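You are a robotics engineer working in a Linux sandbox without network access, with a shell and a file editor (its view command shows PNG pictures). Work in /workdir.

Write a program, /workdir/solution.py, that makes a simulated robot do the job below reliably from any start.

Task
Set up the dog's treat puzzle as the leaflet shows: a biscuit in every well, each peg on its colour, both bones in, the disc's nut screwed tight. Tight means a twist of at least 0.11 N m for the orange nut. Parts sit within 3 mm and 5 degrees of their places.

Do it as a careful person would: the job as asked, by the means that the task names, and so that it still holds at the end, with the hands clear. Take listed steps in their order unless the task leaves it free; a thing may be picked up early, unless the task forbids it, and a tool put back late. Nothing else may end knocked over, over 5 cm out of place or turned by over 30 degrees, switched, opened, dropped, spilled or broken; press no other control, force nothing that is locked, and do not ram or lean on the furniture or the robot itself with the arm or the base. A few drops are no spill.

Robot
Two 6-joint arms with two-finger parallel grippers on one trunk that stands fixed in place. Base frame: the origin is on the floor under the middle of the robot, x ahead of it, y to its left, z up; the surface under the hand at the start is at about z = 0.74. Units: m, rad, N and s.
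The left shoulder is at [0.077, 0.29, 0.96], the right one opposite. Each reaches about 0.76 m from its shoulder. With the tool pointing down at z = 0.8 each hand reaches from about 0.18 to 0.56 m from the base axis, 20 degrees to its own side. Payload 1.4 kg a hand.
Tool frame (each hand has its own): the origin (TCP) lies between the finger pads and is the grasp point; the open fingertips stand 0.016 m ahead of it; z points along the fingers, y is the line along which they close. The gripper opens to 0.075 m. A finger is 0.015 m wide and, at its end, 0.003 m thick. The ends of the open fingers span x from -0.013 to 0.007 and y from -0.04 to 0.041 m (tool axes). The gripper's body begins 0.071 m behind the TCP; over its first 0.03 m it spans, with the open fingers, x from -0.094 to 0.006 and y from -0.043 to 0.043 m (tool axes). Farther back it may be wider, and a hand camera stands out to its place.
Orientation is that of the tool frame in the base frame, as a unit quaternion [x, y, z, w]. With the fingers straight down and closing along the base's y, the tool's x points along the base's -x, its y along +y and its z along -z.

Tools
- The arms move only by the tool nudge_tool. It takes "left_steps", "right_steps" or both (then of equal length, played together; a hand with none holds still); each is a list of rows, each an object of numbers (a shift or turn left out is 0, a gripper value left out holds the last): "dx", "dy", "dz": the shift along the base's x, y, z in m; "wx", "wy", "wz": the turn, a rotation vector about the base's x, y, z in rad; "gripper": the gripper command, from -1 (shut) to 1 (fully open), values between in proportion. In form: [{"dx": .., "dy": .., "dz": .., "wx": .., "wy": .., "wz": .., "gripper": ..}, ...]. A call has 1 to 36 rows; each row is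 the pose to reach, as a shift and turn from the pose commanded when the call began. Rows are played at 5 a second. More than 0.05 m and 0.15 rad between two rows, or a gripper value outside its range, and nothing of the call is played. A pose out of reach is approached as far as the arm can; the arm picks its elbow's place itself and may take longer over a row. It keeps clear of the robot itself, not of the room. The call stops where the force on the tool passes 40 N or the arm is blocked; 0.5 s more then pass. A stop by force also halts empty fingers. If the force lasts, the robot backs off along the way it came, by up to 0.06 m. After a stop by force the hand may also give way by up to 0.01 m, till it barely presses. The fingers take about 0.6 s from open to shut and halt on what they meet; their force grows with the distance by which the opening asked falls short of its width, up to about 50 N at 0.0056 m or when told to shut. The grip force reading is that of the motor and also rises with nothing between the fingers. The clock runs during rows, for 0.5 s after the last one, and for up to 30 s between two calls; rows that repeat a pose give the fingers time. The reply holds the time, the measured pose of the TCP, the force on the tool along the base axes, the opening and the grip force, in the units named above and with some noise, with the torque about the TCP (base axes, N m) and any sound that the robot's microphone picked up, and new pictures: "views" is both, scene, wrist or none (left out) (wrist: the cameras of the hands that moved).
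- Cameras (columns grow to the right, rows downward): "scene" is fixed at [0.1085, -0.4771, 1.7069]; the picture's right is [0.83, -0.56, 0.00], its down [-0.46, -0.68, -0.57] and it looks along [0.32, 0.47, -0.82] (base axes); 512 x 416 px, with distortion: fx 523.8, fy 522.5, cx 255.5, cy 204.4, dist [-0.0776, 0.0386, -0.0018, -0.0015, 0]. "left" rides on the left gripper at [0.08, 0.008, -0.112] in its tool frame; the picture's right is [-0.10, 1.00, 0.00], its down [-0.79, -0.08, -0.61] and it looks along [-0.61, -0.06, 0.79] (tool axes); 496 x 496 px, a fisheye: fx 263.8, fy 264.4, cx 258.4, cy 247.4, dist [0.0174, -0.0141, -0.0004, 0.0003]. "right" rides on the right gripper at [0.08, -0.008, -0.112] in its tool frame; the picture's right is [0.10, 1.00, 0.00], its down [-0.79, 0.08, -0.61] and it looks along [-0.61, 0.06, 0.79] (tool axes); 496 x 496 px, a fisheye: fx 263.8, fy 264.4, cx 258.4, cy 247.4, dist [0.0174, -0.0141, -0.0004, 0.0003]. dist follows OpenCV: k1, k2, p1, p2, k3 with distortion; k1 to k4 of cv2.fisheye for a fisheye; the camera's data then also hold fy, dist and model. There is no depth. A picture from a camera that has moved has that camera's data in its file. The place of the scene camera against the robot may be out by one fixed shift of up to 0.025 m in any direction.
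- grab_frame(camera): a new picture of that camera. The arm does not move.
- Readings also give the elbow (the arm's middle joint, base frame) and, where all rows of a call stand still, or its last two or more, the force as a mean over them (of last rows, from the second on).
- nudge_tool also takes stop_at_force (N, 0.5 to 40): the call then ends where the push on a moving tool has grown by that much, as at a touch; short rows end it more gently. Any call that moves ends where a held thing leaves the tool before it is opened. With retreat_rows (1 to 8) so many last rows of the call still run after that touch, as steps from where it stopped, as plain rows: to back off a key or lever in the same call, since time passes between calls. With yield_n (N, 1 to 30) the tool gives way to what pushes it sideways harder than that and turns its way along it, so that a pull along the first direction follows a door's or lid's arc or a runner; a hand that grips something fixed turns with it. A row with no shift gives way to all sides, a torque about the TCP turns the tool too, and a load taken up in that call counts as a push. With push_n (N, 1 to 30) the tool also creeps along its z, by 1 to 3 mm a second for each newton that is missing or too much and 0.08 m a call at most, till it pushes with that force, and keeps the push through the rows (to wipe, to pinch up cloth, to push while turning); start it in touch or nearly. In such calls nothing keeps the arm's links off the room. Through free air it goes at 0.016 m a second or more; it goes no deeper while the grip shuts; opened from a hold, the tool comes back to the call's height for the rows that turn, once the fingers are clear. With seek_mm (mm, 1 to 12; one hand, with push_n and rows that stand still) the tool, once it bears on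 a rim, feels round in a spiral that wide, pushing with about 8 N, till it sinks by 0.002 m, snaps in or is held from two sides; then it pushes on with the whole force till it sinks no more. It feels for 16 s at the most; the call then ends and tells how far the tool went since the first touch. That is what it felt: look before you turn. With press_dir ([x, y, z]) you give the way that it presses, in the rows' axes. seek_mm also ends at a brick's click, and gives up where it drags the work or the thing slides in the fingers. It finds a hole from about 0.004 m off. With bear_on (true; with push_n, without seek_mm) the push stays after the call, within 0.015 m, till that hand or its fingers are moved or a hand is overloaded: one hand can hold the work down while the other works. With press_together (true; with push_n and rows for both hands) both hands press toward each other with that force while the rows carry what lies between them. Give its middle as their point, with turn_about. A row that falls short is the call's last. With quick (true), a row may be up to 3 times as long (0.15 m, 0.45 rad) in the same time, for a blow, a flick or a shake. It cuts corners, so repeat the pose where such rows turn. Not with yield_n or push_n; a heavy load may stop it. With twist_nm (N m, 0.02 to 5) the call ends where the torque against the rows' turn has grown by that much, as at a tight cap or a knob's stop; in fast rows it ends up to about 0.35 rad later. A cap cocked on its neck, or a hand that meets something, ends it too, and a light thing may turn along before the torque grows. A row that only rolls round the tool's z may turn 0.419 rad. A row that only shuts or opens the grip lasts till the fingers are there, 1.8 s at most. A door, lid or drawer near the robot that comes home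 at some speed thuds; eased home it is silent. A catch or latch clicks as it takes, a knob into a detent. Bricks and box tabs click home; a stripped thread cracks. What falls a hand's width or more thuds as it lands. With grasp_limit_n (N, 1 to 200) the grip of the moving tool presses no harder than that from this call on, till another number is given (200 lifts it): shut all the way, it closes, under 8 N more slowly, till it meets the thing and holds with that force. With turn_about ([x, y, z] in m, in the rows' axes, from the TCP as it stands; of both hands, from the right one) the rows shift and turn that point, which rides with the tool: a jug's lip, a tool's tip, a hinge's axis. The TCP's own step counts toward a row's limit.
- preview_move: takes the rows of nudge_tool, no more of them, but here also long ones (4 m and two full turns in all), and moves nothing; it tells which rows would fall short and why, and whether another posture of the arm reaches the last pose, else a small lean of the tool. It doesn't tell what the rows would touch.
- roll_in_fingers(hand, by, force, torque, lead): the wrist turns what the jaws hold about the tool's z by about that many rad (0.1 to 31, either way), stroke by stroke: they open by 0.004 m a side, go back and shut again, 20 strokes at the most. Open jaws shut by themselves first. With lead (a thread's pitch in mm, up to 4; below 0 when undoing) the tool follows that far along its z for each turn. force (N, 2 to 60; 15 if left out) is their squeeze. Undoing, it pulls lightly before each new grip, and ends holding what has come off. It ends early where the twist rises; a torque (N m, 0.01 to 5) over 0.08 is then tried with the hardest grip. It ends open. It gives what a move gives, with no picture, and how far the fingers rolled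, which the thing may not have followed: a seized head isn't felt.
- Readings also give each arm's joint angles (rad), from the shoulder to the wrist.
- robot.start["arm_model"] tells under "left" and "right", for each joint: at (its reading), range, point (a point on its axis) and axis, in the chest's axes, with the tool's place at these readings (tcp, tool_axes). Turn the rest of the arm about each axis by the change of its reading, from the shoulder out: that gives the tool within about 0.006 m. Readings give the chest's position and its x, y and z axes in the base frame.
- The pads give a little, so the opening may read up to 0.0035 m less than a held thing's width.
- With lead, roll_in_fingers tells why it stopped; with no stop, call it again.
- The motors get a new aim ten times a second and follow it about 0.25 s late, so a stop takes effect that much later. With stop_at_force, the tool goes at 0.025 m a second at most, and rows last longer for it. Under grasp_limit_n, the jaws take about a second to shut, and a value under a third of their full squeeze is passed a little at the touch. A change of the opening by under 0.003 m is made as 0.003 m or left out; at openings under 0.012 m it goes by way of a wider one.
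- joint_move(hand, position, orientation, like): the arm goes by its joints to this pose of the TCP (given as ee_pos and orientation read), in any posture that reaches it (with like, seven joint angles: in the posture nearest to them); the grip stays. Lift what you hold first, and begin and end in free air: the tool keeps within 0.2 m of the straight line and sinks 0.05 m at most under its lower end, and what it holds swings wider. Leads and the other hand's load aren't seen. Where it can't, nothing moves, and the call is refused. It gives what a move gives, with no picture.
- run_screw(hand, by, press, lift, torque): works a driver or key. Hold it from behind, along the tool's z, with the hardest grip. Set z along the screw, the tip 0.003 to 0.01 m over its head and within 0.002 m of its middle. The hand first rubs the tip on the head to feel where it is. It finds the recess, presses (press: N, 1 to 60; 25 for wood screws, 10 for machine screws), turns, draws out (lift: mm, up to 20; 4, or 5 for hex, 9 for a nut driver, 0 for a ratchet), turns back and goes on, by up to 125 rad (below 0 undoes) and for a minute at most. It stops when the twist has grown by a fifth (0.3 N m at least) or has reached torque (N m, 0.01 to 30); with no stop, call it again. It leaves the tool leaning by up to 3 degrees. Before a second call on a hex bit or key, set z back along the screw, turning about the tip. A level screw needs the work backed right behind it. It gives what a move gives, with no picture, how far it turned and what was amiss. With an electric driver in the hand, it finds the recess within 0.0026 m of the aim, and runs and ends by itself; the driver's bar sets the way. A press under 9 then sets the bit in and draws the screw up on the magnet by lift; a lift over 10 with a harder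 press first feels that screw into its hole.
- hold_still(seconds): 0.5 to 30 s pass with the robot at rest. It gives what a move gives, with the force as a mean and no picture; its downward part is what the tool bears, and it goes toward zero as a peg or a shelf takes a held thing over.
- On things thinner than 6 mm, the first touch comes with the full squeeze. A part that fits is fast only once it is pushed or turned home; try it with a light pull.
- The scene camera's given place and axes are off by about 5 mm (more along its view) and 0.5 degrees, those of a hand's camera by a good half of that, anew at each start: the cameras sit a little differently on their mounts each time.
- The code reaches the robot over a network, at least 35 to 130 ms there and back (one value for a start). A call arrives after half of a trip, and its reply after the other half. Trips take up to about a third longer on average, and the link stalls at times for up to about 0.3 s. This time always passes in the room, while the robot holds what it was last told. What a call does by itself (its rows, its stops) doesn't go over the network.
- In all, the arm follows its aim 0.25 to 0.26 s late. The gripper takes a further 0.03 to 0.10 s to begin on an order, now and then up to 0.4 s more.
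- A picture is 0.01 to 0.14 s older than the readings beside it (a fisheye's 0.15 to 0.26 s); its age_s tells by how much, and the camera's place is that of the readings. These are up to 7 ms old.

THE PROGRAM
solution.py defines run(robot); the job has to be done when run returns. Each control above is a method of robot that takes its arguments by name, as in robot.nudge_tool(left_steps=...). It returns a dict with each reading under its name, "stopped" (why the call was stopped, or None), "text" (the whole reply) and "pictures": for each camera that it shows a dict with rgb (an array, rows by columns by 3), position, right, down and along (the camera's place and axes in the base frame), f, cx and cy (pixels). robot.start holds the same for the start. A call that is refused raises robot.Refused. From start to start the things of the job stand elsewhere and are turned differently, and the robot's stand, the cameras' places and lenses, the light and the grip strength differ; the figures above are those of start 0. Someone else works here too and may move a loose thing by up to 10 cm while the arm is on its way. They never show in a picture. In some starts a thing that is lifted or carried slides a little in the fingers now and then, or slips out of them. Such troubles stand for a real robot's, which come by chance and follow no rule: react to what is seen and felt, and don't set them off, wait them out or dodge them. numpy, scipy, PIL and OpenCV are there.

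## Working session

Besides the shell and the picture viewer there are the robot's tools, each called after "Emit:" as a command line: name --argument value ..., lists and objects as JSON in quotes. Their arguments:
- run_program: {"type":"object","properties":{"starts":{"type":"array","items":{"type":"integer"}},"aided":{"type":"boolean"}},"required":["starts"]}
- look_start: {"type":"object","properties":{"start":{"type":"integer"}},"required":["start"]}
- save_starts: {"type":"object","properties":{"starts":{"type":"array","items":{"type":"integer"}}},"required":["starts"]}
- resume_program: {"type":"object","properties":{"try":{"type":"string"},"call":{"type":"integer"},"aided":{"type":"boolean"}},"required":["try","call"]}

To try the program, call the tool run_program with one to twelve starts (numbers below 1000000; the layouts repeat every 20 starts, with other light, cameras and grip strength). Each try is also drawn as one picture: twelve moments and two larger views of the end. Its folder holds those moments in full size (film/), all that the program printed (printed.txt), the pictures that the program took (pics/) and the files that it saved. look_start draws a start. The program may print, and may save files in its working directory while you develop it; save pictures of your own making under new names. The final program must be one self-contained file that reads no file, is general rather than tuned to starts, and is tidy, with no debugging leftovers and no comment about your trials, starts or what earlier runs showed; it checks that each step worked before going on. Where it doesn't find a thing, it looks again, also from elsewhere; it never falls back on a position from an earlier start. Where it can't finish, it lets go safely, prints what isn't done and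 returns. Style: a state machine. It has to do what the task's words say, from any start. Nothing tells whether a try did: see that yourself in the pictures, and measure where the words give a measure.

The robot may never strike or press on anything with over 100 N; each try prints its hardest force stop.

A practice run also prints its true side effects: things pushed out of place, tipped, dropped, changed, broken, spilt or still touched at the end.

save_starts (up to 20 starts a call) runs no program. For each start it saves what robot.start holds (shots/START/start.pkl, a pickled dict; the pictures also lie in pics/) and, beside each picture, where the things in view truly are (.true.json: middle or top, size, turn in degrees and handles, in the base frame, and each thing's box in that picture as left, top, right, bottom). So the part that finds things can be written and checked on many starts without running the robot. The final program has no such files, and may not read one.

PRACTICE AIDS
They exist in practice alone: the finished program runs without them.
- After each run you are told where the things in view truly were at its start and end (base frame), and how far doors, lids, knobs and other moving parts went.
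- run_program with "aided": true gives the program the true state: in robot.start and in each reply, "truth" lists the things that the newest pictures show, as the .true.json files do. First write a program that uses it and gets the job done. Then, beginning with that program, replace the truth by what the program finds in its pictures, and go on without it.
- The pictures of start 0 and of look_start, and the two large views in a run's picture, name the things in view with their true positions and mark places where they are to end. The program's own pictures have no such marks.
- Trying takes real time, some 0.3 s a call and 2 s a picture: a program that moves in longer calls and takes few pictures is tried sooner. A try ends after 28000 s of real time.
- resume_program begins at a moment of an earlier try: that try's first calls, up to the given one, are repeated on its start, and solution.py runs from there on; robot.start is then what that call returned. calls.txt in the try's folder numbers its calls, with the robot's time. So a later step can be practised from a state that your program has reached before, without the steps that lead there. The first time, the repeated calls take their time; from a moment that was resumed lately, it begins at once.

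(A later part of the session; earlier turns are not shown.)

```bash
cd /workdir && cat src/c_shapes.py src/d_arms.py
```

```text
# ---------------------------------------------------------------- the puzzle, in mm

BOARD_HALF = (110, 150)
BOARD_THICK = 38
SEAT_DEPTH = 6
WELL_RADIUS = 17.6
WELL_DEPTH = 29
SOCKET_RADIUS = 24.25
RECESS_HALF = (40, 24)
STUD_HEIGHT = 40
MAT_THICK = 8
SOCKETS = {"blue": (68, 110), "yellow": (0, 110), "red": (-68, 110)}
RECESSES = [(52, -110), (-52, -110)]
DISC_WELLS = [(30, 30), (30, -30), (-30, 30), (-30, -30)]
WELLS = [*SOCKETS.values(), *DISC_WELLS, *RECESSES]


def rim_depth(well):
    """How far a well's rim lies under the base's top."""
    return 0 if well in DISC_WELLS else SEAT_DEPTH


def entering_wood(rgb):
    return -np.minimum(length(tint_of(rgb) - tint_of(WOOD)), 0.6)


def leaving_top(rgb):
    return darker(rgb) - 2 * entering_wood(rgb)


class BoardShape(Shape):
    """The puzzle's base, in a frame at the foot of its stud with y toward the pegs."""

    def __init__(self):
        marks = [Mark(rectangle((0, 0, 0), *BOARD_HALF), leaving_top)]
        marks += [Mark(circle((*well, -rim_depth(well)), WELL_RADIUS), brighter) for well in WELLS]
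        marks += [Mark(rectangle((*recess, 0), *RECESS_HALF), brighter) for recess in RECESSES]
        marks += [Mark(circle((*socket, 0), 31.4, 48), entering_wood) for socket in SOCKETS.values()]
        block = extruded(rectangle((0, 0, -BOARD_THICK), *BOARD_HALF), BOARD_THICK)
        super().__init__([block, lathed((4, 0), (4, STUD_HEIGHT))], marks)

    def lines(self, eye, spacing):
        for mark in self.marks:
            line = mark.outline(eye, 1.5 * spacing)
            yield line[:, ~self.covers(eye, line[0], 2 * MM)], mark.cue

    def covers(self, eye, points, margin=0.5 * MM):
        """Which points lie behind the stud, or under the top and not in view through an opening."""
        sunk = points[:, 2] < -1.5 * MM
        crossing = self.crossing(eye, points)
        beneath = sunk & np.all(abs(crossing) < BOARD_HALF, 1) & ~self.opens(crossing, margin / MM)
        block, stud = self.solids
        behind = sunk & (block.gap(points) > 0) & (block.entry(eye, points) < 1)
        return beneath | behind | (stud.entry(eye, points, margin) < 1)

    @staticmethod
    def opens(places, margin):
        """Which places in the plane of the top lie within a hollow."""
        return np.any([length(places - well) < WELL_RADIUS - margin for well in DISC_WELLS]
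                      + [length(places - socket) < SOCKET_RADIUS - margin for socket in SOCKETS.values()]
                      + [np.all(abs(places - recess) + margin < RECESS_HALF, -1) for recess in RECESSES], 0)

    def camouflages(self, eye, points, colour):
        """Which points of a thing of this colour are seen against the ring of the same colour."""
        if colour not in SOCKETS:
            return False
        return abs(length(self.crossing(eye, points) - SOCKETS[colour]) - 27.8) < 5

    @staticmethod
    def crossing(eye, points):
        """Where the lines of sight meet the plane of the top, in mm."""
        return (points + (eye - points) * (points[:, 2:] / (points[:, 2:] - eye[2])))[:, :2] / MM


def peg_shape(colour):
    foot = lathed((21.2, 0), (23.3, 1.5), (23.6, 12), (22, 14.3), (17.4, 22))
    return Shape([foot, lathed((17.4, 22), (16.7, 40.3), (15, 42))], [], colour + " peg", [colour])


def disc_shape():
    angles = np.linspace(-22.8, 22.8, 12) * DEG
    arc = np.stack([np.cos(angles), np.sin(angles), 0 * angles], -1)
    window = Mark(np.vstack([60.8 * arc, 23.8 * arc[::-1]]) + 6 * UP, entering("green"), wall=6)
    plate = Solid(circle((0, 0, 0), 70.2, 90) * MM, circle((0, 0, 6), 70.2, 90) * MM)
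    hole = Mark(circle((0, 0, 26), 4.5), brighter)
    return Shape([plate, lathed((16, 6), (16, 26))], [window, hole], "disc", ["green"], 2 * np.pi)


def bone_shape(sunk=0.0):
    """The lid's length lies along x. So much of its thickness may be out of sight in a recess."""
    lid = extruded(rectangle((0, 0, sunk), 39, 23), 6 - sunk)
    shaft = extruded(rectangle((0, 0, 6), 25, 7.3), 18)
    knuckles = [lathed((8, 6), (8, 24), middle=(x, y)) for x in (25, -25) for y in (5.8, -5.8)]
    return Shape([lid, shaft, *knuckles], [], "bone", ["cream"], np.pi)


class LyingShape(Shape):
    """A round thing on its side, with its top toward x."""

    def __init__(self, upright):
        self.upright = upright
        self.frame = pose((-upright.height / 2, 0, upright.radius), rotation([0, np.pi / 2, 0]))
        solids = [Solid(carried(self.frame, solid.points)) for solid in upright.solids]
        super().__init__(solids, [], upright.name, upright.colours, 2 * np.pi, upright.contrast)

    def lines(self, eye, spacing):
        for line, cue in self.upright.lines(carried(inverse(self.frame), eye), spacing):
            line = line @ self.frame[:3, :3].T
            line[0] += self.frame[:3, 3]
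            yield line, cue


def finger_solids(width):
    tip = [(7.8, 0, 14.7), (-6.7, 0, 14.7), (7.8, 1.2, 14.7), (-6.7, 2, 14.7)]
    knee = [(8, 0, -14.8), (-29.6, 0.4, -14.8), (8, 6.3, -14.8), (-29.6, 10.7, -14.8)]
    root = [(8, 2.5, -57.3), (-63.6, 2.5, -57.3), (8, 23.8, -57.3), (-63.6, 32.8, -57.3)]
    sides = [[(np.array(ring) * MM + [0, width / 2, 0]) * [1, side, 1] for ring in (tip, knee, root)]
             for side in (1, -1)]
    return [Solid(*rings[k:k + 2]) for rings in sides for k in (0, 1)]


class FingertipShape(Shape):
    """The ends of the open fingers, in the tool's frame."""

    def lines(self, eye, spacing):
        for line, _ in super().lines(eye, spacing):
            yield line[:, line[0][:, 2] > -30 * MM], brighter


BOARD = BoardShape()
BISCUIT = Shape([lathed((8.5, 0), (10, 1.8), (10, 16.2), (8.5, 18))],
                [Mark(circle((0, 0, 18), 5.5), less_red), Mark(circle((0, 0, 0), 5.5), less_red, facing=-1)],
                "biscuit", ["crust", "marrow"], contrast=0.5)
LYING_BISCUIT = LyingShape(BISCUIT)
NUT = Shape([lathed((17, 7), (17, 21.3))], [Mark(circle((0, 0, 21.3), 4.1), brighter)], "nut", ["orange", "rust"],
            contrast=0.5)
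DISC = disc_shape()
DISC_RIM = Shape([extruded(rectangle((0, 0, 0), 20, 4.7), 6)], name="disc's rim")
RIM_FRAME = level((65.5 * MM, 0, 0), 90 * DEG)
BONE = bone_shape()
SEATED_BONE = bone_shape(sunk=5.6)
PEGS = {colour: peg_shape(colour) for colour in SOCKETS}
OPEN_WIDTH = 75 * MM
FINGERTIPS = FingertipShape(finger_solids(OPEN_WIDTH), colours=["cream"])
HAND_BODY = extruded(rectangle((-45, 0, -112), 53, 75), 55)
CAMERA_BODY = extruded(rectangle((80, 0, -135), 22, 25), 40)


@functools.lru_cache
def hand_shape(width):
    return Shape([*finger_solids(width), HAND_BODY, CAMERA_BODY])


# ---------------------------------------------------------------- arms

JOINTS = [0, 1, 3, 4, 5, 6]
LINK_MASSES = [1.47, 0.98, 0.87, 0.7]
ROW_TIME = 0.2
JOINT_SPEED = 0.55
LEAST_BEND = 0.55

# What makes a hand's true pose differ from its reading, with the usual value and spread of each part:
# joint zeros, sag under the links' weight, play, the arm's stand, the camera's mount, and the warp that is left.
ZERO, SAG, PLAY, STAND, MOUNT = (slice(k, k + 6) for k in range(0, 30, 6))
WARP, DRIFT = slice(30, 45), slice(39, 45)
USUAL_FAULTS = np.array([0, 5, 0, 8, 0, 0, 0, 0.7, 0, 5, 5, 0, -2.4, -0.6, -0.4, -0.2, -1.1, -0.4,
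                         4, 0, 0, 0, -17, 0] + [0] * 21) / 1000
FAULT_SPREADS = np.array([10, 20, 20, 70, 40, 40, 0.01, 0.5, 1, 3, 3, 0.01, 0.5, 0.5, 0.6, 0.5, 0.4, 0.4,
                          5, 5, 5, 3, 6, 2, 3, 3, 3, 6, 6, 6,
                          12, 12, 8, 5, 2, 12, 4, 2, 4, 0.9, 0.7, 0.7, 1.5, 2, 1.5]) / 1000
FAULTS = len(USUAL_FAULTS)


class Arm:
    """An arm's chain of joints, as its motors read it."""

    def __init__(self, model, chest):
        self.rest = np.array(model["at"])[JOINTS]
        self.limits = np.array(model["range"])[JOINTS]
        self.points = np.array(model["point"])[JOINTS] + chest
        self.axes = unit(np.array(model["axis"])[JOINTS])
        self.tool = pose(np.add(model["tcp"], chest), squared(model["tool_axes"]))

    def chain(self, angles):
        """The tool's pose, and each joint's place and axis."""
        frame, points, axes = np.eye(4), [], []
        for point, axis, turn in zip(self.points, self.axes, rotation(self.axes * (angles - self.rest)[:, None])):
            points.append(carried(frame, point))
            axes.append(frame[:3, :3] @ axis)
            frame = frame @ pose(point - turn @ point, turn)
        return frame @ self.tool, np.array(points), np.array(axes)

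    def jacobian(self, angles, point):
        _, points, axes = self.chain(angles)
        return np.vstack([np.cross(axes, point - points).T, axes.T])

    def weight_torques(self, angles):
        tool, points, axes = self.chain(angles)
        middles = [points[1:3].mean(0), points[2:4].mean(0), points[4], points[5] + 0.04 * tool[:3, 2]]
        return np.array([sum(axes[joint] @ np.cross(middles[link] - points[joint], -9.81 * LINK_MASSES[link] * UP)
                             for link in range(int(np.clip(joint - 1, 0, 3)), 4)) for joint in range(6)])

    def solve(self, target, angles):
        """The joint angles for a pose, and whether they reach it with room to spare."""
        scale = np.array([1, 1, 1, 0.2, 0.2, 0.2])
        low, high = (self.limits + [[0.1, -0.1], [0.1, -0.1], [0.35, -0.1], [0.1, -0.08], [0.1, -0.1], [0.1, -0.1]]).T
        for _ in range(25):
            tool, points, axes = self.chain(angles)
            miss = scale * step_to(tool, target)
            if length(miss) < 2e-5:
                return angles, bool(np.all((angles > low) & (angles < high)))
            slopes = scale[:, None] * np.vstack([np.cross(axes, tool[:3, 3] - points).T, axes.T])
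            step = np.linalg.solve(slopes.T @ slopes + 1e-5 * np.eye(6), slopes.T @ miss)
            angles = np.clip(angles + step * min(1, 0.5 / abs(step).max()), *self.limits.T)
        return angles, False


class Calibration:
    """A Kalman filter over both arms' faults and the board's place (x, y, z, yaw)."""

    SIZE = 2 * FAULTS + 4
    BOARD_PART = slice(2 * FAULTS, SIZE)

    def __init__(self):
        self.values = np.r_[USUAL_FAULTS, USUAL_FAULTS, np.zeros(4)]
        self.covariance = np.diag(np.r_[FAULT_SPREADS, FAULT_SPREADS, np.ones(4)] ** 2)

    @property
    def board(self):
        return level(self.values[self.BOARD_PART][:3], self.values[self.BOARD_PART][3])

    def restart_board(self, frame):
        self.values[self.BOARD_PART] = np.r_[frame[:3, 3], yaw_of(frame)]
        self.covariance[self.BOARD_PART, self.BOARD_PART] += np.diag([0.01, 0.01, 1e-6, 0.25])

    def loosen_board(self):
        """A hand that has pressed on the base may have shifted it."""
        self.covariance[self.BOARD_PART, self.BOARD_PART] += np.diag([0.7 * MM, 0.7 * MM, 0, 0.3 * DEG]) ** 2

    def travel(self, hand, turns):
        """The drift, which no model explains, is renewed as the joints turn."""
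        index = np.arange(self.SIZE)[hand.slot][DRIFT]
        kept = np.exp(-0.005 - length(turns) / 1.0)
        self.values[index] *= kept
        self.covariance[index] *= kept
        self.covariance[:, index] *= kept
        self.covariance[index, index] += (1 - kept ** 2) * FAULT_SPREADS[DRIFT] ** 2

    def absorb(self, measure, information, floor):
        """measure() gives a pose's miss under the present values, and its slopes."""
        noise = np.linalg.inv(information + 1e-3 * np.eye(6)) + np.diag(np.square(floor))
        before = self.values.copy()
        for _ in range(3):
            miss, slopes = measure()
            gain = self.covariance @ slopes.T @ np.linalg.inv(slopes @ self.covariance @ slopes.T + noise)
            self.values = before + gain @ (miss + slopes @ (self.values - before))
        self.covariance -= gain @ slopes @ self.covariance
        self.covariance = (self.covariance + self.covariance.T) / 2

    def board_slopes(self, hand):
        """How the board's pose, as the hand's camera sees it, changes with the filter's values."""
        slopes = np.zeros((6, self.SIZE))
        slopes[:, hand.slot] = -hand.camera_slopes(self.board[:3, 3])
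        slopes[:, self.BOARD_PART] = np.eye(6)[:, [0, 1, 2, 5]]
        return slopes

    def board_spread(self, hand):
        slopes = self.board_slopes(hand)
        return np.sqrt(np.diag(slopes @ self.covariance @ slopes.T))

    def see_board(self, hand, fit):
        seen = inverse(fit.picture.camera) @ fit.pose
        self.absorb(lambda: (step_to(self.board, hand.camera @ seen), self.board_slopes(hand)),
                    fit.information, [2e-4] * 3 + [1e-3] * 3)

    def see_fingers(self, hand, fit):
        """The fit's poses are in the tool's frame."""
        seen = inverse(fit.picture.camera) @ fit.pose
        slopes = np.zeros((6, self.SIZE))
        slopes[:, hand.slot][:, MOUNT] = -rigid(np.eye(3), -hand.mount[:3, 3])
        self.absorb(lambda: (step_to(np.eye(4), hand.mount @ seen), slopes), fit.information, [2e-4] * 3 + [8e-3] * 3)


class Stopped(Exception):
    """A move met something on its way."""


class Hand:
    """Moves one hand in true poses and takes its pictures."""

    def __init__(self, robot, side, calibration):
        self.robot, self.side, self.calibration = robot, side, calibration
        self.slot = slice(0, FAULTS) if side == "left" else slice(FAULTS, 2 * FAULTS)
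        start = robot.start
        self.arm = Arm(start["arm_model"][side], start["chest position"])
        self.shoulder = self.arm.points[0]
        self.home = self.shoulder + [0.36, 0, -0.06]
        home_angles = self.arm.solve(pose(self.home, tool_axes(0, 0)), self.arm.rest)[0]
        self.home_slopes = np.vstack([self.arm.jacobian(home_angles, self.home)[:3], np.zeros((3, 6))])
        self.angles, self.slack = self.arm.rest, np.zeros(6)
        self.gains = np.ones(3)
        self.read(start)
        camera = start["pictures"][side]
        camera = pose(camera["position"], squared([camera["right"], camera["down"], camera["along"]]))
        self.nominal_mount = inverse(self.reading) @ camera
        self.command, self.lag = self.reading, np.zeros(6)

    def read(self, reply):
        side = self.side
        angles = np.array(reply[side + "_joint angles"])[JOINTS]
        tool = self.arm.chain(angles)[0]
        slopes = self.arm.jacobian(angles, tool[:3, 3])[:3]
        angles += slopes.T @ np.linalg.solve(slopes @ slopes.T + 0.01 * np.eye(3), reply[side + "_ee_pos"] - tool[:3, 3])
        self.calibration.travel(self, angles - self.angles)
        self.slack = np.clip(self.slack + (angles - self.angles) / 0.003, -1, 1)
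        self.angles = angles
        self.reading = self.arm.chain(angles)[0]
        self.width = reply[side + "_width"]
        self.force = np.array(reply.get(side + "_mean force", reply[side + "_ft_force"]))
        self.twist = reply[side + "_torque"][2]
        self.reply = reply

    # ---- true poses

    @property
    def faults(self):
        return self.calibration.values[self.slot]

    def true_angles(self, angles):
        faults = self.faults
        return angles + faults[ZERO] + faults[SAG] * self.arm.weight_torques(angles) + faults[PLAY] * self.slack

    def warps(self, angles, point):
        """The shifts and turns of a tool at this point that go with each part of the warp."""
        stretch = np.vstack([np.diag(point - self.home), np.zeros((3, 3))])
        in_plane = rigid(rotation(self.heading_to(point) * UP), np.zeros(3))[:, [0, 2, 4]]
        straightness = 1 / max(angles[2] - 0.25, 0.37) - 1
        return np.hstack([stretch, in_plane, straightness * in_plane, np.eye(6)])

    def true_pose(self, angles):
        """The joints' zeros turn the tool everywhere, but at its home they don't shift it."""
        faults = self.faults
        stand = moved(pose(self.shoulder), faults[STAND] - self.home_slopes @ faults[ZERO]) @ pose(-self.shoulder)
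        tool = stand @ self.arm.chain(self.true_angles(angles))[0]
        return moved(tool, self.warps(angles, tool[:3, 3]) @ faults[WARP])

    @property
    def tool(self):
        return self.true_pose(self.angles)

    frame = tool

    @property
    def mount(self):
        return moved(self.nominal_mount, self.faults[MOUNT])

    @property
    def camera(self):
        return self.tool @ self.mount

    def camera_slopes(self, point):
        """How a point that rides with the camera shifts and turns with each fault."""
        tool, angles = self.tool, self.true_angles(self.angles)
        lever = point - tool[:3, 3]
        joints = self.arm.jacobian(angles, self.arm.chain(angles)[0][:3, 3] + lever)
        return np.hstack([joints - self.home_slopes, joints * self.arm.weight_torques(self.angles), joints * self.slack,
                          rigid(np.eye(3), point - self.shoulder), rigid(tool[:3, :3], point - self.camera[:3, 3]),
                          rigid(np.eye(3), lever) @ self.warps(self.angles, tool[:3, 3])])

    def angles_for(self, target):
        """The readings at which the tool truly has this pose, and whether it is in easy reach."""
        angles, aim = self.angles, moved(target, step_to(self.tool, self.reading))
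        for _ in range(3):
            angles, reached = self.arm.solve(aim, angles)
            aim = moved(self.arm.chain(angles)[0], step_to(self.true_pose(angles), target))
        return angles, reached

    def bend_at(self, target):
        """How far the elbow is from straight at this pose; zero where it is out of reach."""
        angles, reached = self.angles_for(target)
        return angles[2] if reached else 0.0

    def reaches(self, target):
        return self.bend_at(target) > 0.6

    def heading_to(self, point):
        return np.arctan2(*(point - self.shoulder)[1::-1])

    # ---- moves

    def play(self, commands, grip=None, **options):
        """Runs the rows to these commanded poses. Returns why the robot stopped, if it did."""
        for first in range(0, len(commands), 36):
            rows = [dict(zip(("dx", "dy", "dz", "wx", "wy", "wz"), step_to(self.command, command).tolist()))
                    for command in commands[first:first + 36]]
            if grip is not None:
                rows[0]["gripper"] = float(np.clip(2 * grip / OPEN_WIDTH - 1, -1, 1))
            self.read(self.robot.nudge_tool(**{self.side + "_steps": rows}, **options))
            self.command = commands[first:first + 36][-1]
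            if self.reply["stopped"] or "out of reach" in self.reply["text"]:
                self.command = self.reading
                return self.reply["stopped"] or "out of reach"
        return None

    def command_for(self, target):
        """The command for a true pose. An arm that is nearly straight swings, so it stops short of that."""
        command = moved(self.arm.chain(self.angles_for(target)[0])[0], self.lag)
        for _ in range(50):
            if self.arm.solve(command, self.angles)[0][2] > LEAST_BEND:
                break
            command[:2, 3] += 1 * MM * unit(self.shoulder[:2] - command[:2, 3])
        return command

    def rows_through(self, targets, speed):
        """Commanded poses for a path that starts and ends gently and that the joints can keep up with."""
        path, times, angles = [self.command], [0.0], self.arm.solve(self.command, self.angles)[0]
        for target in targets:
            start = path[-1]
            step = step_to(start, self.command_for(target))
            span = max(length(step[:3]), 0.27 * length(step[3:])) + 1e-6
            count = int(np.ceil(span / (15 * MM)))
            for k in range(1, count + 1):
                path.append(moved(start, step * k / count))
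                before, angles = angles, self.arm.solve(path[-1], angles)[0]
                times.append(times[-1] + max(span / count / speed, abs(angles - before).max() / JOINT_SPEED))
        count = int(np.ceil(times[-1] / ROW_TIME + 1.3))
        paces = np.minimum(np.minimum(np.arange(count), np.arange(count)[::-1]) / 2 + 0.5, 1)
        places = np.interp(np.cumsum(paces) / paces.sum() * times[-1], times, np.arange(len(path)))
        index = np.minimum(places.astype(int), len(path) - 2)
        return [moved(path[k], step_to(path[k], path[k + 1]) * (place - k)) for k, place in zip(index, places)]

    def go(self, *targets, speed=0.16, grip=None, **options):
        """Moves through true poses in free air."""
        rows = self.rows_through(targets, speed)
        reason = self.play(rows + rows[-1:], grip, **options)
        if reason:
            raise Stopped(reason)

    def correct(self, miss):
        """From now on the commands lead their targets by so much more."""
        self.lag = np.clip(self.lag + miss, *np.outer([-1, 1], [8 * MM] * 3 + [2 * DEG] * 3))

    def settle(self, target, across=1 * MM, upright=1.5 * MM, tries=6):
        """Corrects what friction and tremor leave of a move. Returns how far off the tool was."""
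        first = step_to(self.tool, target)
        for attempt in range(tries):
            miss = step_to(self.tool, target)
            if length(miss[:2]) < across and abs(miss[2]) < upright and length(miss[3:]) < 1.5 * DEG:
                break
            if attempt:
                self.correct(0.6 * miss)
            self.go(target, speed=0.03)
        trace("settle", None, step_to(self.tool, target), attempt)
        return length(first[:3])

    def grip(self, width, force=None):
        options = {} if force is None else {"grasp_limit_n": force}
        self.play([self.command] * 2, width, **options)

    def picture(self):
        self.read(self.robot.hold_still(seconds=0.5))
        reply = self.robot.grab_frame(camera=self.side)
        fingers = [(self.mount, solid) for solid in (*finger_solids(self.width), HAND_BODY)]
        return Picture(reply["pictures"][self.side], self.camera, self.gains, fingers)
```

```bash
cd /workdir && cat src/e_scene.py
```

```text
# ---------------------------------------------------------------- what is where

TABLE_HEIGHT = 0.74
FARTHEST = 0.74
CELL = 4 * MM

# The parts, each with a colour that gives it away and the area of that colour in square mm.
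SOUGHT = [(DISC, "green", 14000), *[(peg, colour, 1900) for colour, peg in PEGS.items()], (BONE, "cream", 3600),
          (NUT, "orange", 900), (BISCUIT, "marrow", 95), (BISCUIT, "crust", 400)]


def spread_of(across, upright, lean, turn):
    """How far a pose may be off, from mm and degrees."""
    return np.array([across * MM, across * MM, upright * MM, lean * DEG, lean * DEG, turn * DEG])


def postures(shape, colour, fallen):
    """The ways that a part may lie: its shape and axes then, and where the middle of this colour is."""
    def turned(shape, spot, lean=0.0, step=20):
        ways = np.arange(0, 360, 60) * DEG if lean else [0]
        return [(shape, rotation(lean * rotation(way * UP)[0]) @ rotation(yaw * UP), np.array(spot))
                for way in ways for yaw in np.arange(0, shape.period or 1 * DEG, step * DEG)]

    if colour == "marrow":
        lying = turned(LYING_BISCUIT, (9 * MM, 0, 10 * MM), step=30)
        return turned(BISCUIT, (0, 0, BISCUIT.height)) + fallen * lying
    if colour == "crust":
        return fallen * (turned(BISCUIT, BISCUIT.middle) + turned(LYING_BISCUIT, (0, 0, 10 * MM), step=30))
    spot = (0, 0, 0.6 * shape.height)
    return turned(shape, spot) + fallen * turned(shape, spot, lean=15 * DEG, step=45)


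def board_template(yaw):
    """The bare base as it looks from above."""
    steps = (np.arange(97) - 48) * CELL / MM
    points = np.stack(np.meshgrid(steps, steps, indexing="ij"), -1) @ rotation(yaw * UP)[:2, :2]
    image = np.full((97, 97, 3), (80, 55, 40), np.float32)
    image[np.all(abs(points) < BOARD_HALF, -1)] = WOOD
    for colour, socket in SOCKETS.items():
        redness, yellowness = COLOURS[colour][:2]
        image[length(points - socket) < 31] = 80 * np.exp([redness, 0, -yellowness])
    for well in WELLS:
        image[length(points - well) < WELL_RADIUS + 2] = (45, 30, 18)
    return image


def board_guesses(picture, height):
    """The likeliest poses of the base, by matching its look against the picture laid flat."""
    def features(rgb):
        return np.dstack([brighter(rgb), 0.8 * tint_of(rgb)]).astype(np.float32)

    xs, ys = np.arange(0.1, 0.95, CELL), np.arange(-0.6, 0.7, CELL)
    points = carried(inverse(picture.camera), np.stack(np.meshgrid(xs, ys, [height], indexing="ij"), -1)[:, :, 0])
    visible = picture.shows(points.reshape(-1, 3)).reshape(points.shape[:2])
    flat = features(picture.colours(picture.pixels(points))) * visible[..., None]
    around = cv2.GaussianBlur(flat, (0, 0), 8) / (cv2.GaussianBlur(1.0 * visible, (0, 0), 8)[..., None] + 1e-6)
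    flat = ((flat - around) * visible[..., None]).astype(np.float32)
    found = []
    for yaw in np.arange(-180, 180, 4) * DEG:
        template = features(board_template(yaw))
        template -= cv2.GaussianBlur(template, (0, 0), 8)
        scores = cv2.GaussianBlur(cv2.matchTemplate(flat, template, cv2.TM_CCORR), (0, 0), 1)
        _, score, _, (column, row) = cv2.minMaxLoc(scores)
        found.append((-score, xs[row + 48], ys[column + 48], yaw))
    return [level((x, y, height), yaw) for _, x, y, yaw in sorted(found)[:5]]


def balance(picture, board):
    """Gains that give the base's bare wood its usual colour."""
    spots = [(x, y, 0) for x in (-90, -80, 80, 90) for y in range(-70, 71, 10)]
    points = carried(inverse(picture.camera) @ board, np.array(spots) * MM)
    points = points[picture.shows(points)]
    if len(points) < 10:
        return np.ones(3)
    return WOOD / np.median(picture.colours(picture.pixels(points)), 0)


def blobs(picture, colour, area, board):
    """The middles of the patches of a colour that could be about this many square metres of the table."""
    smooth = cv2.GaussianBlur(picture.rgb, (0, 0), 0.8)
    mask = (unlike(smooth, colour) < 1) & (smooth.mean(-1) > (70 if colour == "cream" else 20))
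    if colour == "crust":
        # The base's wood has much the same colour.
        far = picture.on_plane(np.argwhere(mask)[:, ::-1], TABLE_HEIGHT - 0.1)
        eye, far = (carried(inverse(board), points) for points in (picture.camera[:3, 3], far))
        mask[mask] = np.isinf(BOARD.solids[0].entry(eye, far, 2 * MM))
    mask = cv2.morphologyEx(mask.astype(np.uint8), cv2.MORPH_OPEN, np.ones((3, 3), np.uint8))
    _, _, stats, middles = cv2.connectedComponentsWithStats(mask)
    distances = length(picture.on_plane(middles, TABLE_HEIGHT) - picture.camera[:3, 3])
    sizes = stats[:, cv2.CC_STAT_AREA] * (distances / picture.focal[0]) ** 2 / area
    return middles[(sizes > 0.15) & (sizes < 3) & (distances < 0.45) & (np.arange(len(sizes)) > 0)]


class Thing:
    """A part, which lies about or rides on a hand or on the base."""

    def __init__(self, shape, frame):
        self.shape, self.carrier, self.local = shape, None, frame
        self.fit = None

    @property
    def pose(self):
        return self.local if self.carrier is None else self.carrier.frame @ self.local

    @property
    def middle(self):
        return carried(self.pose, self.shape.middle)

    def put(self, frame, carrier):
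        self.carrier, self.local = carrier, frame if carrier is None else inverse(carrier.frame) @ frame

    def covers(self, eye, points):
        frame = inverse(self.pose)
        eye, points = carried(frame, eye), carried(frame, points)
        near = length(np.cross(unit(points - eye), self.shape.middle - eye)) < self.shape.extent + 2 * MM
        if near.any():
            near[near] = np.any([solid.entry(eye, points[near], 1.5 * MM) < 1 for solid in self.shape.solids], 0)
        return near


class Scene:
    """What the cameras have found: the base, and the parts about it, on it and in the hands."""

    def __init__(self):
        self.calibration = Calibration()
        self.things = []

    @property
    def frame(self):
        return self.calibration.board

    @property
    def table(self):
        return self.frame[2, 3] - BOARD_THICK * MM

    def place(self, shape, x, y, z):
        """A mark for where a part belongs on the base, given in mm."""
        mark = Thing(shape, None)
        mark.put(self.frame @ pose(np.array([x, y, z]) * MM), self)
        return mark

    def on_board(self, point, margin=0.0):
        return bool(np.all(abs(carried(inverse(self.frame), point)[:2]) < np.multiply(BOARD_HALF, MM) + margin))

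    def sunk(self, thing):
        """How deep a thing is in one of the base's hollows."""
        return max(self.frame[2, 3] - thing.pose[2, 3], 0) * self.on_board(thing.middle)

    def loose(self, shape=None):
        return [thing for thing in self.things if thing.carrier is None and (not shape or thing.shape.name == shape.name)]

    def forget(self, *things):
        self.things = [thing for thing in self.things if thing not in things]

    def placed(self, shape=None):
        return [thing for thing in self.things if thing.carrier is self and shape in (None, thing.shape)]

    def at(self, goal):
        """The part that is at or near the place of this mark, if any."""
        return next((thing for thing in self.placed() + self.loose()
                     if thing.shape is goal.shape and length(thing.middle - goal.middle) < 15 * MM), None)

    def hidden(self, but=None, board=True):
        """A test for the points that the base and the things, but one, hide from an eye."""
        def covered(eye, points):
            found = np.zeros(len(points), bool)
            if board:
                local = carried(inverse(self.frame), eye), carried(inverse(self.frame), points)
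                found |= BOARD.covers(*local) | BOARD.camouflages(*local, but and but.shape.colours[0])
            for thing in self.things:
                if thing is not but:
                    found |= thing.covers(eye, points)
            return found
        return covered

    def room(self, shape, frame, but=None):
        """About how far a shape at this pose is from the base and from what stands about."""
        others = [(thing.shape, thing.pose) for thing in self.things if thing is not but and thing.carrier in (None, self)]
        return min(shape.gap_to(other, inverse(frame) @ at) for other, at in [(BOARD, self.frame), *others])

    # ---- the base

    def look(self, hand):
        """A new picture. If the base shows in it, that corrects the hand's calibration."""
        picture = hand.picture()
        spread = 3 * self.calibration.board_spread(hand) + spread_of(2, 2, 0.5, 0.5)
        for reaches, slack in (((6, 4, 2), 1), ((20, 16, 12, 8, 5, 3, 2), 3)):
            fit = Fit(picture, BOARD, self.frame, slack * spread, reaches, self.hidden(board=False))
            picture.board_fit = fit
            if fit.count > 60 and fit.share > 0.65:
                self.calibration.see_board(hand, fit)
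                break
        else:
            if len(fit.points) > 200:
                self.find_board(hand, picture)
        picture.camera = hand.camera
        return picture

    def find_board(self, hand, picture):
        """Looks for the base anywhere in the picture. Returns whether it is there."""
        fits = [Fit(picture, BOARD, guess, spread_of(20, 20, 5, 5), (20, 14, 10, 6, 3, 2), self.hidden(board=False))
                for guess in board_guesses(picture, TABLE_HEIGHT + BOARD_THICK * MM)]
        fit = max(fits, key=lambda fit: fit.count * fit.share)
        if fit.count < 120 or fit.share < 0.75:
            return False
        trace('board', None, fit.pose[:3, 3], round(fit.share, 2), fit.count)
        self.calibration.restart_board(level(np.r_[fit.pose[:2, 3], TABLE_HEIGHT + BOARD_THICK * MM], yaw_of(fit.pose)))
        self.calibration.see_board(hand, fit)
        hand.gains = hand.gains * balance(picture, fit.pose)
        return True

    # ---- the parts

    def match(self, picture, shape, guess, spread, reaches, known=None):
        """The shape's fit near a guess, if its outline and colour bear it out. A biscuit is faint against wood."""
        fit = Fit(picture, shape, guess, spread, reaches, self.hidden(known))
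        faint = shape.name == "biscuit" and self.on_board(guess[:3, 3])
        if fit.count < 14 or fit.share < (0.55 - 0.18 * faint if known else 0.75):
            return None
        inner = carried(inverse(picture.camera) @ fit.pose, 0.8 * fit.points + 0.2 * shape.middle)
        inner = inner[picture.shows(inner)]
        alike = np.mean(unlike(picture.colours(picture.pixels(inner)), *shape.colours) < 1.6) if len(inner) else 0
        return fit if alike > (0.25 if known else 0.6) else None

    def in_view(self, picture, thing):
        points = carried(thing.pose, thing.shape.points[::5])
        clear = picture.shows(carried(inverse(picture.camera), points))
        clear &= ~self.hidden(thing)(picture.camera[:3, 3], points)
        return clear.mean() > 0.7 and length(thing.middle - picture.camera[:3, 3]) < 0.4

    def ground(self, point):
        """About the height that a loose thing stands at here, and its doubt in mm."""
        if not self.on_board(point):
            return self.table + MAT_THICK * MM / 2, 3.5
        return self.frame[2, 3] - SEAT_DEPTH * MM * BOARD.opens(carried(inverse(self.frame), point)[:2] / MM, 3), 1.5

    def refit(self, picture, thing):
        """Measures a thing anew that lies about or sits on the stud. Returns whether it was there."""
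        guess, turn = thing.pose, 10 if thing.shape.period else 0.5
        flat, sight = level(guess[:3, 3], yaw_of(guess)), thing.middle - picture.camera[:3, 3]
        height, upright = (guess[2, 3], 3) if thing.carrier else self.ground(guess[:3, 3])
        flat[:3, 3] += sight * (height - guess[2, 3]) / sight[2]
        standing, further = spread_of(6, upright, 0.5, turn), np.r_[9 * MM * unit(sight[:2]), 0, 0, 0, 0]
        trials = [(flat, standing, (4, 3, 2), 0.0), (flat, standing, (10, 7, 5, 3, 2), 0.0)]
        if thing.carrier is None:
            trials += [(moved(flat, step), standing, (8, 5, 3, 2), 0.05) for step in (further, -further)]
        if thing.shape.name != "biscuit":
            trials.append((guess, spread_of(6, 6, 6, turn), (8, 6, 4, 3, 2), 0.15))
        best, merit = None, 0.0
        for start, spread, reaches, doubt in trials:
            fit = self.match(picture, thing.shape, start, spread, reaches, thing) if merit < 0.85 else None
            if fit and fit.share - doubt > merit:
                best, merit = fit, fit.share - doubt
        if best:
            thing.put(best.pose, thing.carrier)
            thing.fit = best
        return bool(best)

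    def refit_load(self, picture, thing):
        """Follows a thing in the fingers. It is taken to have slid only where the picture shows that clearly."""
        axes = rotation(heading_of(thing.carrier.tool) * UP)
        steady, slid = (Fit(picture, thing.shape, thing.pose, spread, reaches, self.hidden(thing), axes)
                        for spread, reaches in (([0.7 * MM, 0.3 * MM, 0.7 * MM, 0.3 * DEG, 0.6 * DEG, 0.5 * DEG], (3, 2)),
                                                ([4 * MM, 0.7 * MM, 4 * MM, 0.5 * DEG, 4 * DEG, 1 * DEG], (12, 8, 5, 3, 2))))
        fit = slid if slid.share > steady.share + 0.12 and slid.count > steady.count else steady
        trace("fits", thing, [], round(steady.share, 2), steady.count, round(slid.share, 2), slid.count)
        if fit.share > 0.6 and fit.count > 20:
            thing.put(fit.pose, thing.carrier)

    def sits(self, picture, thing, goal):
        """Whether a part's outline is seen just where it is when the part is in its place."""
        shape = SEATED_BONE if thing.shape is BONE else thing.shape
        spread, reaches = (spread_of(0.5, 0.3, 0.2, 10), (8, 5, 3, 2)) if shape is DISC else (spread_of(0.5, 0.3, 0.2, 1), (3, 2))
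        fit = self.match(picture, shape, level(goal.pose[:3, 3], yaw_of(thing.pose)), spread, reaches, thing)
        miss = fit and step_to(goal.pose, fit.pose)
        trace("sits", thing, miss if fit else [], fit and (round(fit.share, 2), fit.count))
        if not fit or fit.share < 0.78 or length(miss[:2]) > 2.2 * MM or miss[2] > 1.3 * MM or lean_of(fit.pose) > 2 * DEG:
            return False
        thing.put(fit.pose, self)
        return True

    def holds_biscuit(self, picture, well):
        """Whether a well shows a biscuit's marrow, or something bright on its black floor."""
        eye = carried(inverse(self.frame), picture.camera[:3, 3])
        mouth = np.r_[well, -rim_depth(well)] * MM

        def seen(depth):
            grid = np.mgrid[-15:16, -15:16, -depth:1 - depth].reshape(3, -1).T
            points = (grid[length(grid[:, :2]) < 15] + [*well, 0]) * MM
            points = carried(self.frame, points[length(BOARD.crossing(eye - mouth, points - mouth)) < 16])
            points = carried(inverse(picture.camera), points[~self.hidden()(picture.camera[:3, 3], points)])
            points = points[picture.shows(points)]
            return picture.colours(picture.pixels(points)) if len(points) else np.zeros((0, 3))

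        top, floor = seen(WELL_DEPTH - 18), seen(WELL_DEPTH)
        marrow = np.sum((unlike(top, "marrow") < 1) & (top.mean(-1) > 22))
        bright = np.sum(floor.mean(-1) > 0.4 * WOOD.mean())
        trace("well", None, [], well, len(top), int(marrow), len(floor), int(bright))
        return marrow > 25 or (len(floor) > 150 and bright > 0.2 * len(floor))

    def take_stock(self, picture, fallen=None):
        """Brings the list of loose things up to date with a picture. Parts of the fallen kind may lie any way."""
        for thing in self.loose():
            if self.in_view(picture, thing) and not self.refit(picture, thing):
                self.forget(thing)
        for shape, colour, area in SOUGHT:
            ways = postures(shape, colour, shape is fallen)
            for pixel in blobs(picture, colour, area * MM ** 2, self.frame) if ways else []:
                fits = [self.recognise(picture, pixel, *way) for way in ways]
                fit = max(filter(None, fits), key=lambda fit: fit.count * fit.share, default=None)
                if fit and not self.is_known(shape, fit.pose[:3, 3]):
                    self.things.append(Thing(fit.shape, fit.pose))
        self.forget(*[thing for thing in self.loose() if self.sunk(thing) > 16 * MM])

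    def recognise(self, picture, pixel, shape, axes, spot):
        """The fit of a new thing that has a patch of colour at this spot of its own, if there is one."""
        eye, lean = picture.camera[:3, 3], lean_of(axes)
        height = spot[2] + shape.radius * np.sin(lean)
        ground, upright = self.ground(picture.on_plane(pixel, self.frame[2, 3] + height))
        point = picture.on_plane(pixel, ground + height)
        foot = point - axes @ spot
        if foot[0] > FARTHEST or self.is_known(shape, foot) or spot[0] * axes[:, 0] @ (eye - point) < 0:
            return None
        if not picture.shows(carried(inverse(picture.camera), [point]))[0] or self.hidden()(eye, point[None])[0]:
            return None
        spread = spread_of(15, 10 if lean else upright, 10 if lean else 0.5, 20 if shape.period else 0.5)
        reach = np.clip(0.5 * shape.radius * picture.focal[0] / length(foot - eye), 4, 12)
        return self.match(picture, shape, pose(foot, axes), spread, (reach, reach, max(reach / 2, 3), 2))

    def is_known(self, shape, foot):
        return any(thing.shape.name == shape.name and length(thing.pose[:3, 3] - foot) < 1.2 * shape.radius
                   for thing in self.things)
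```

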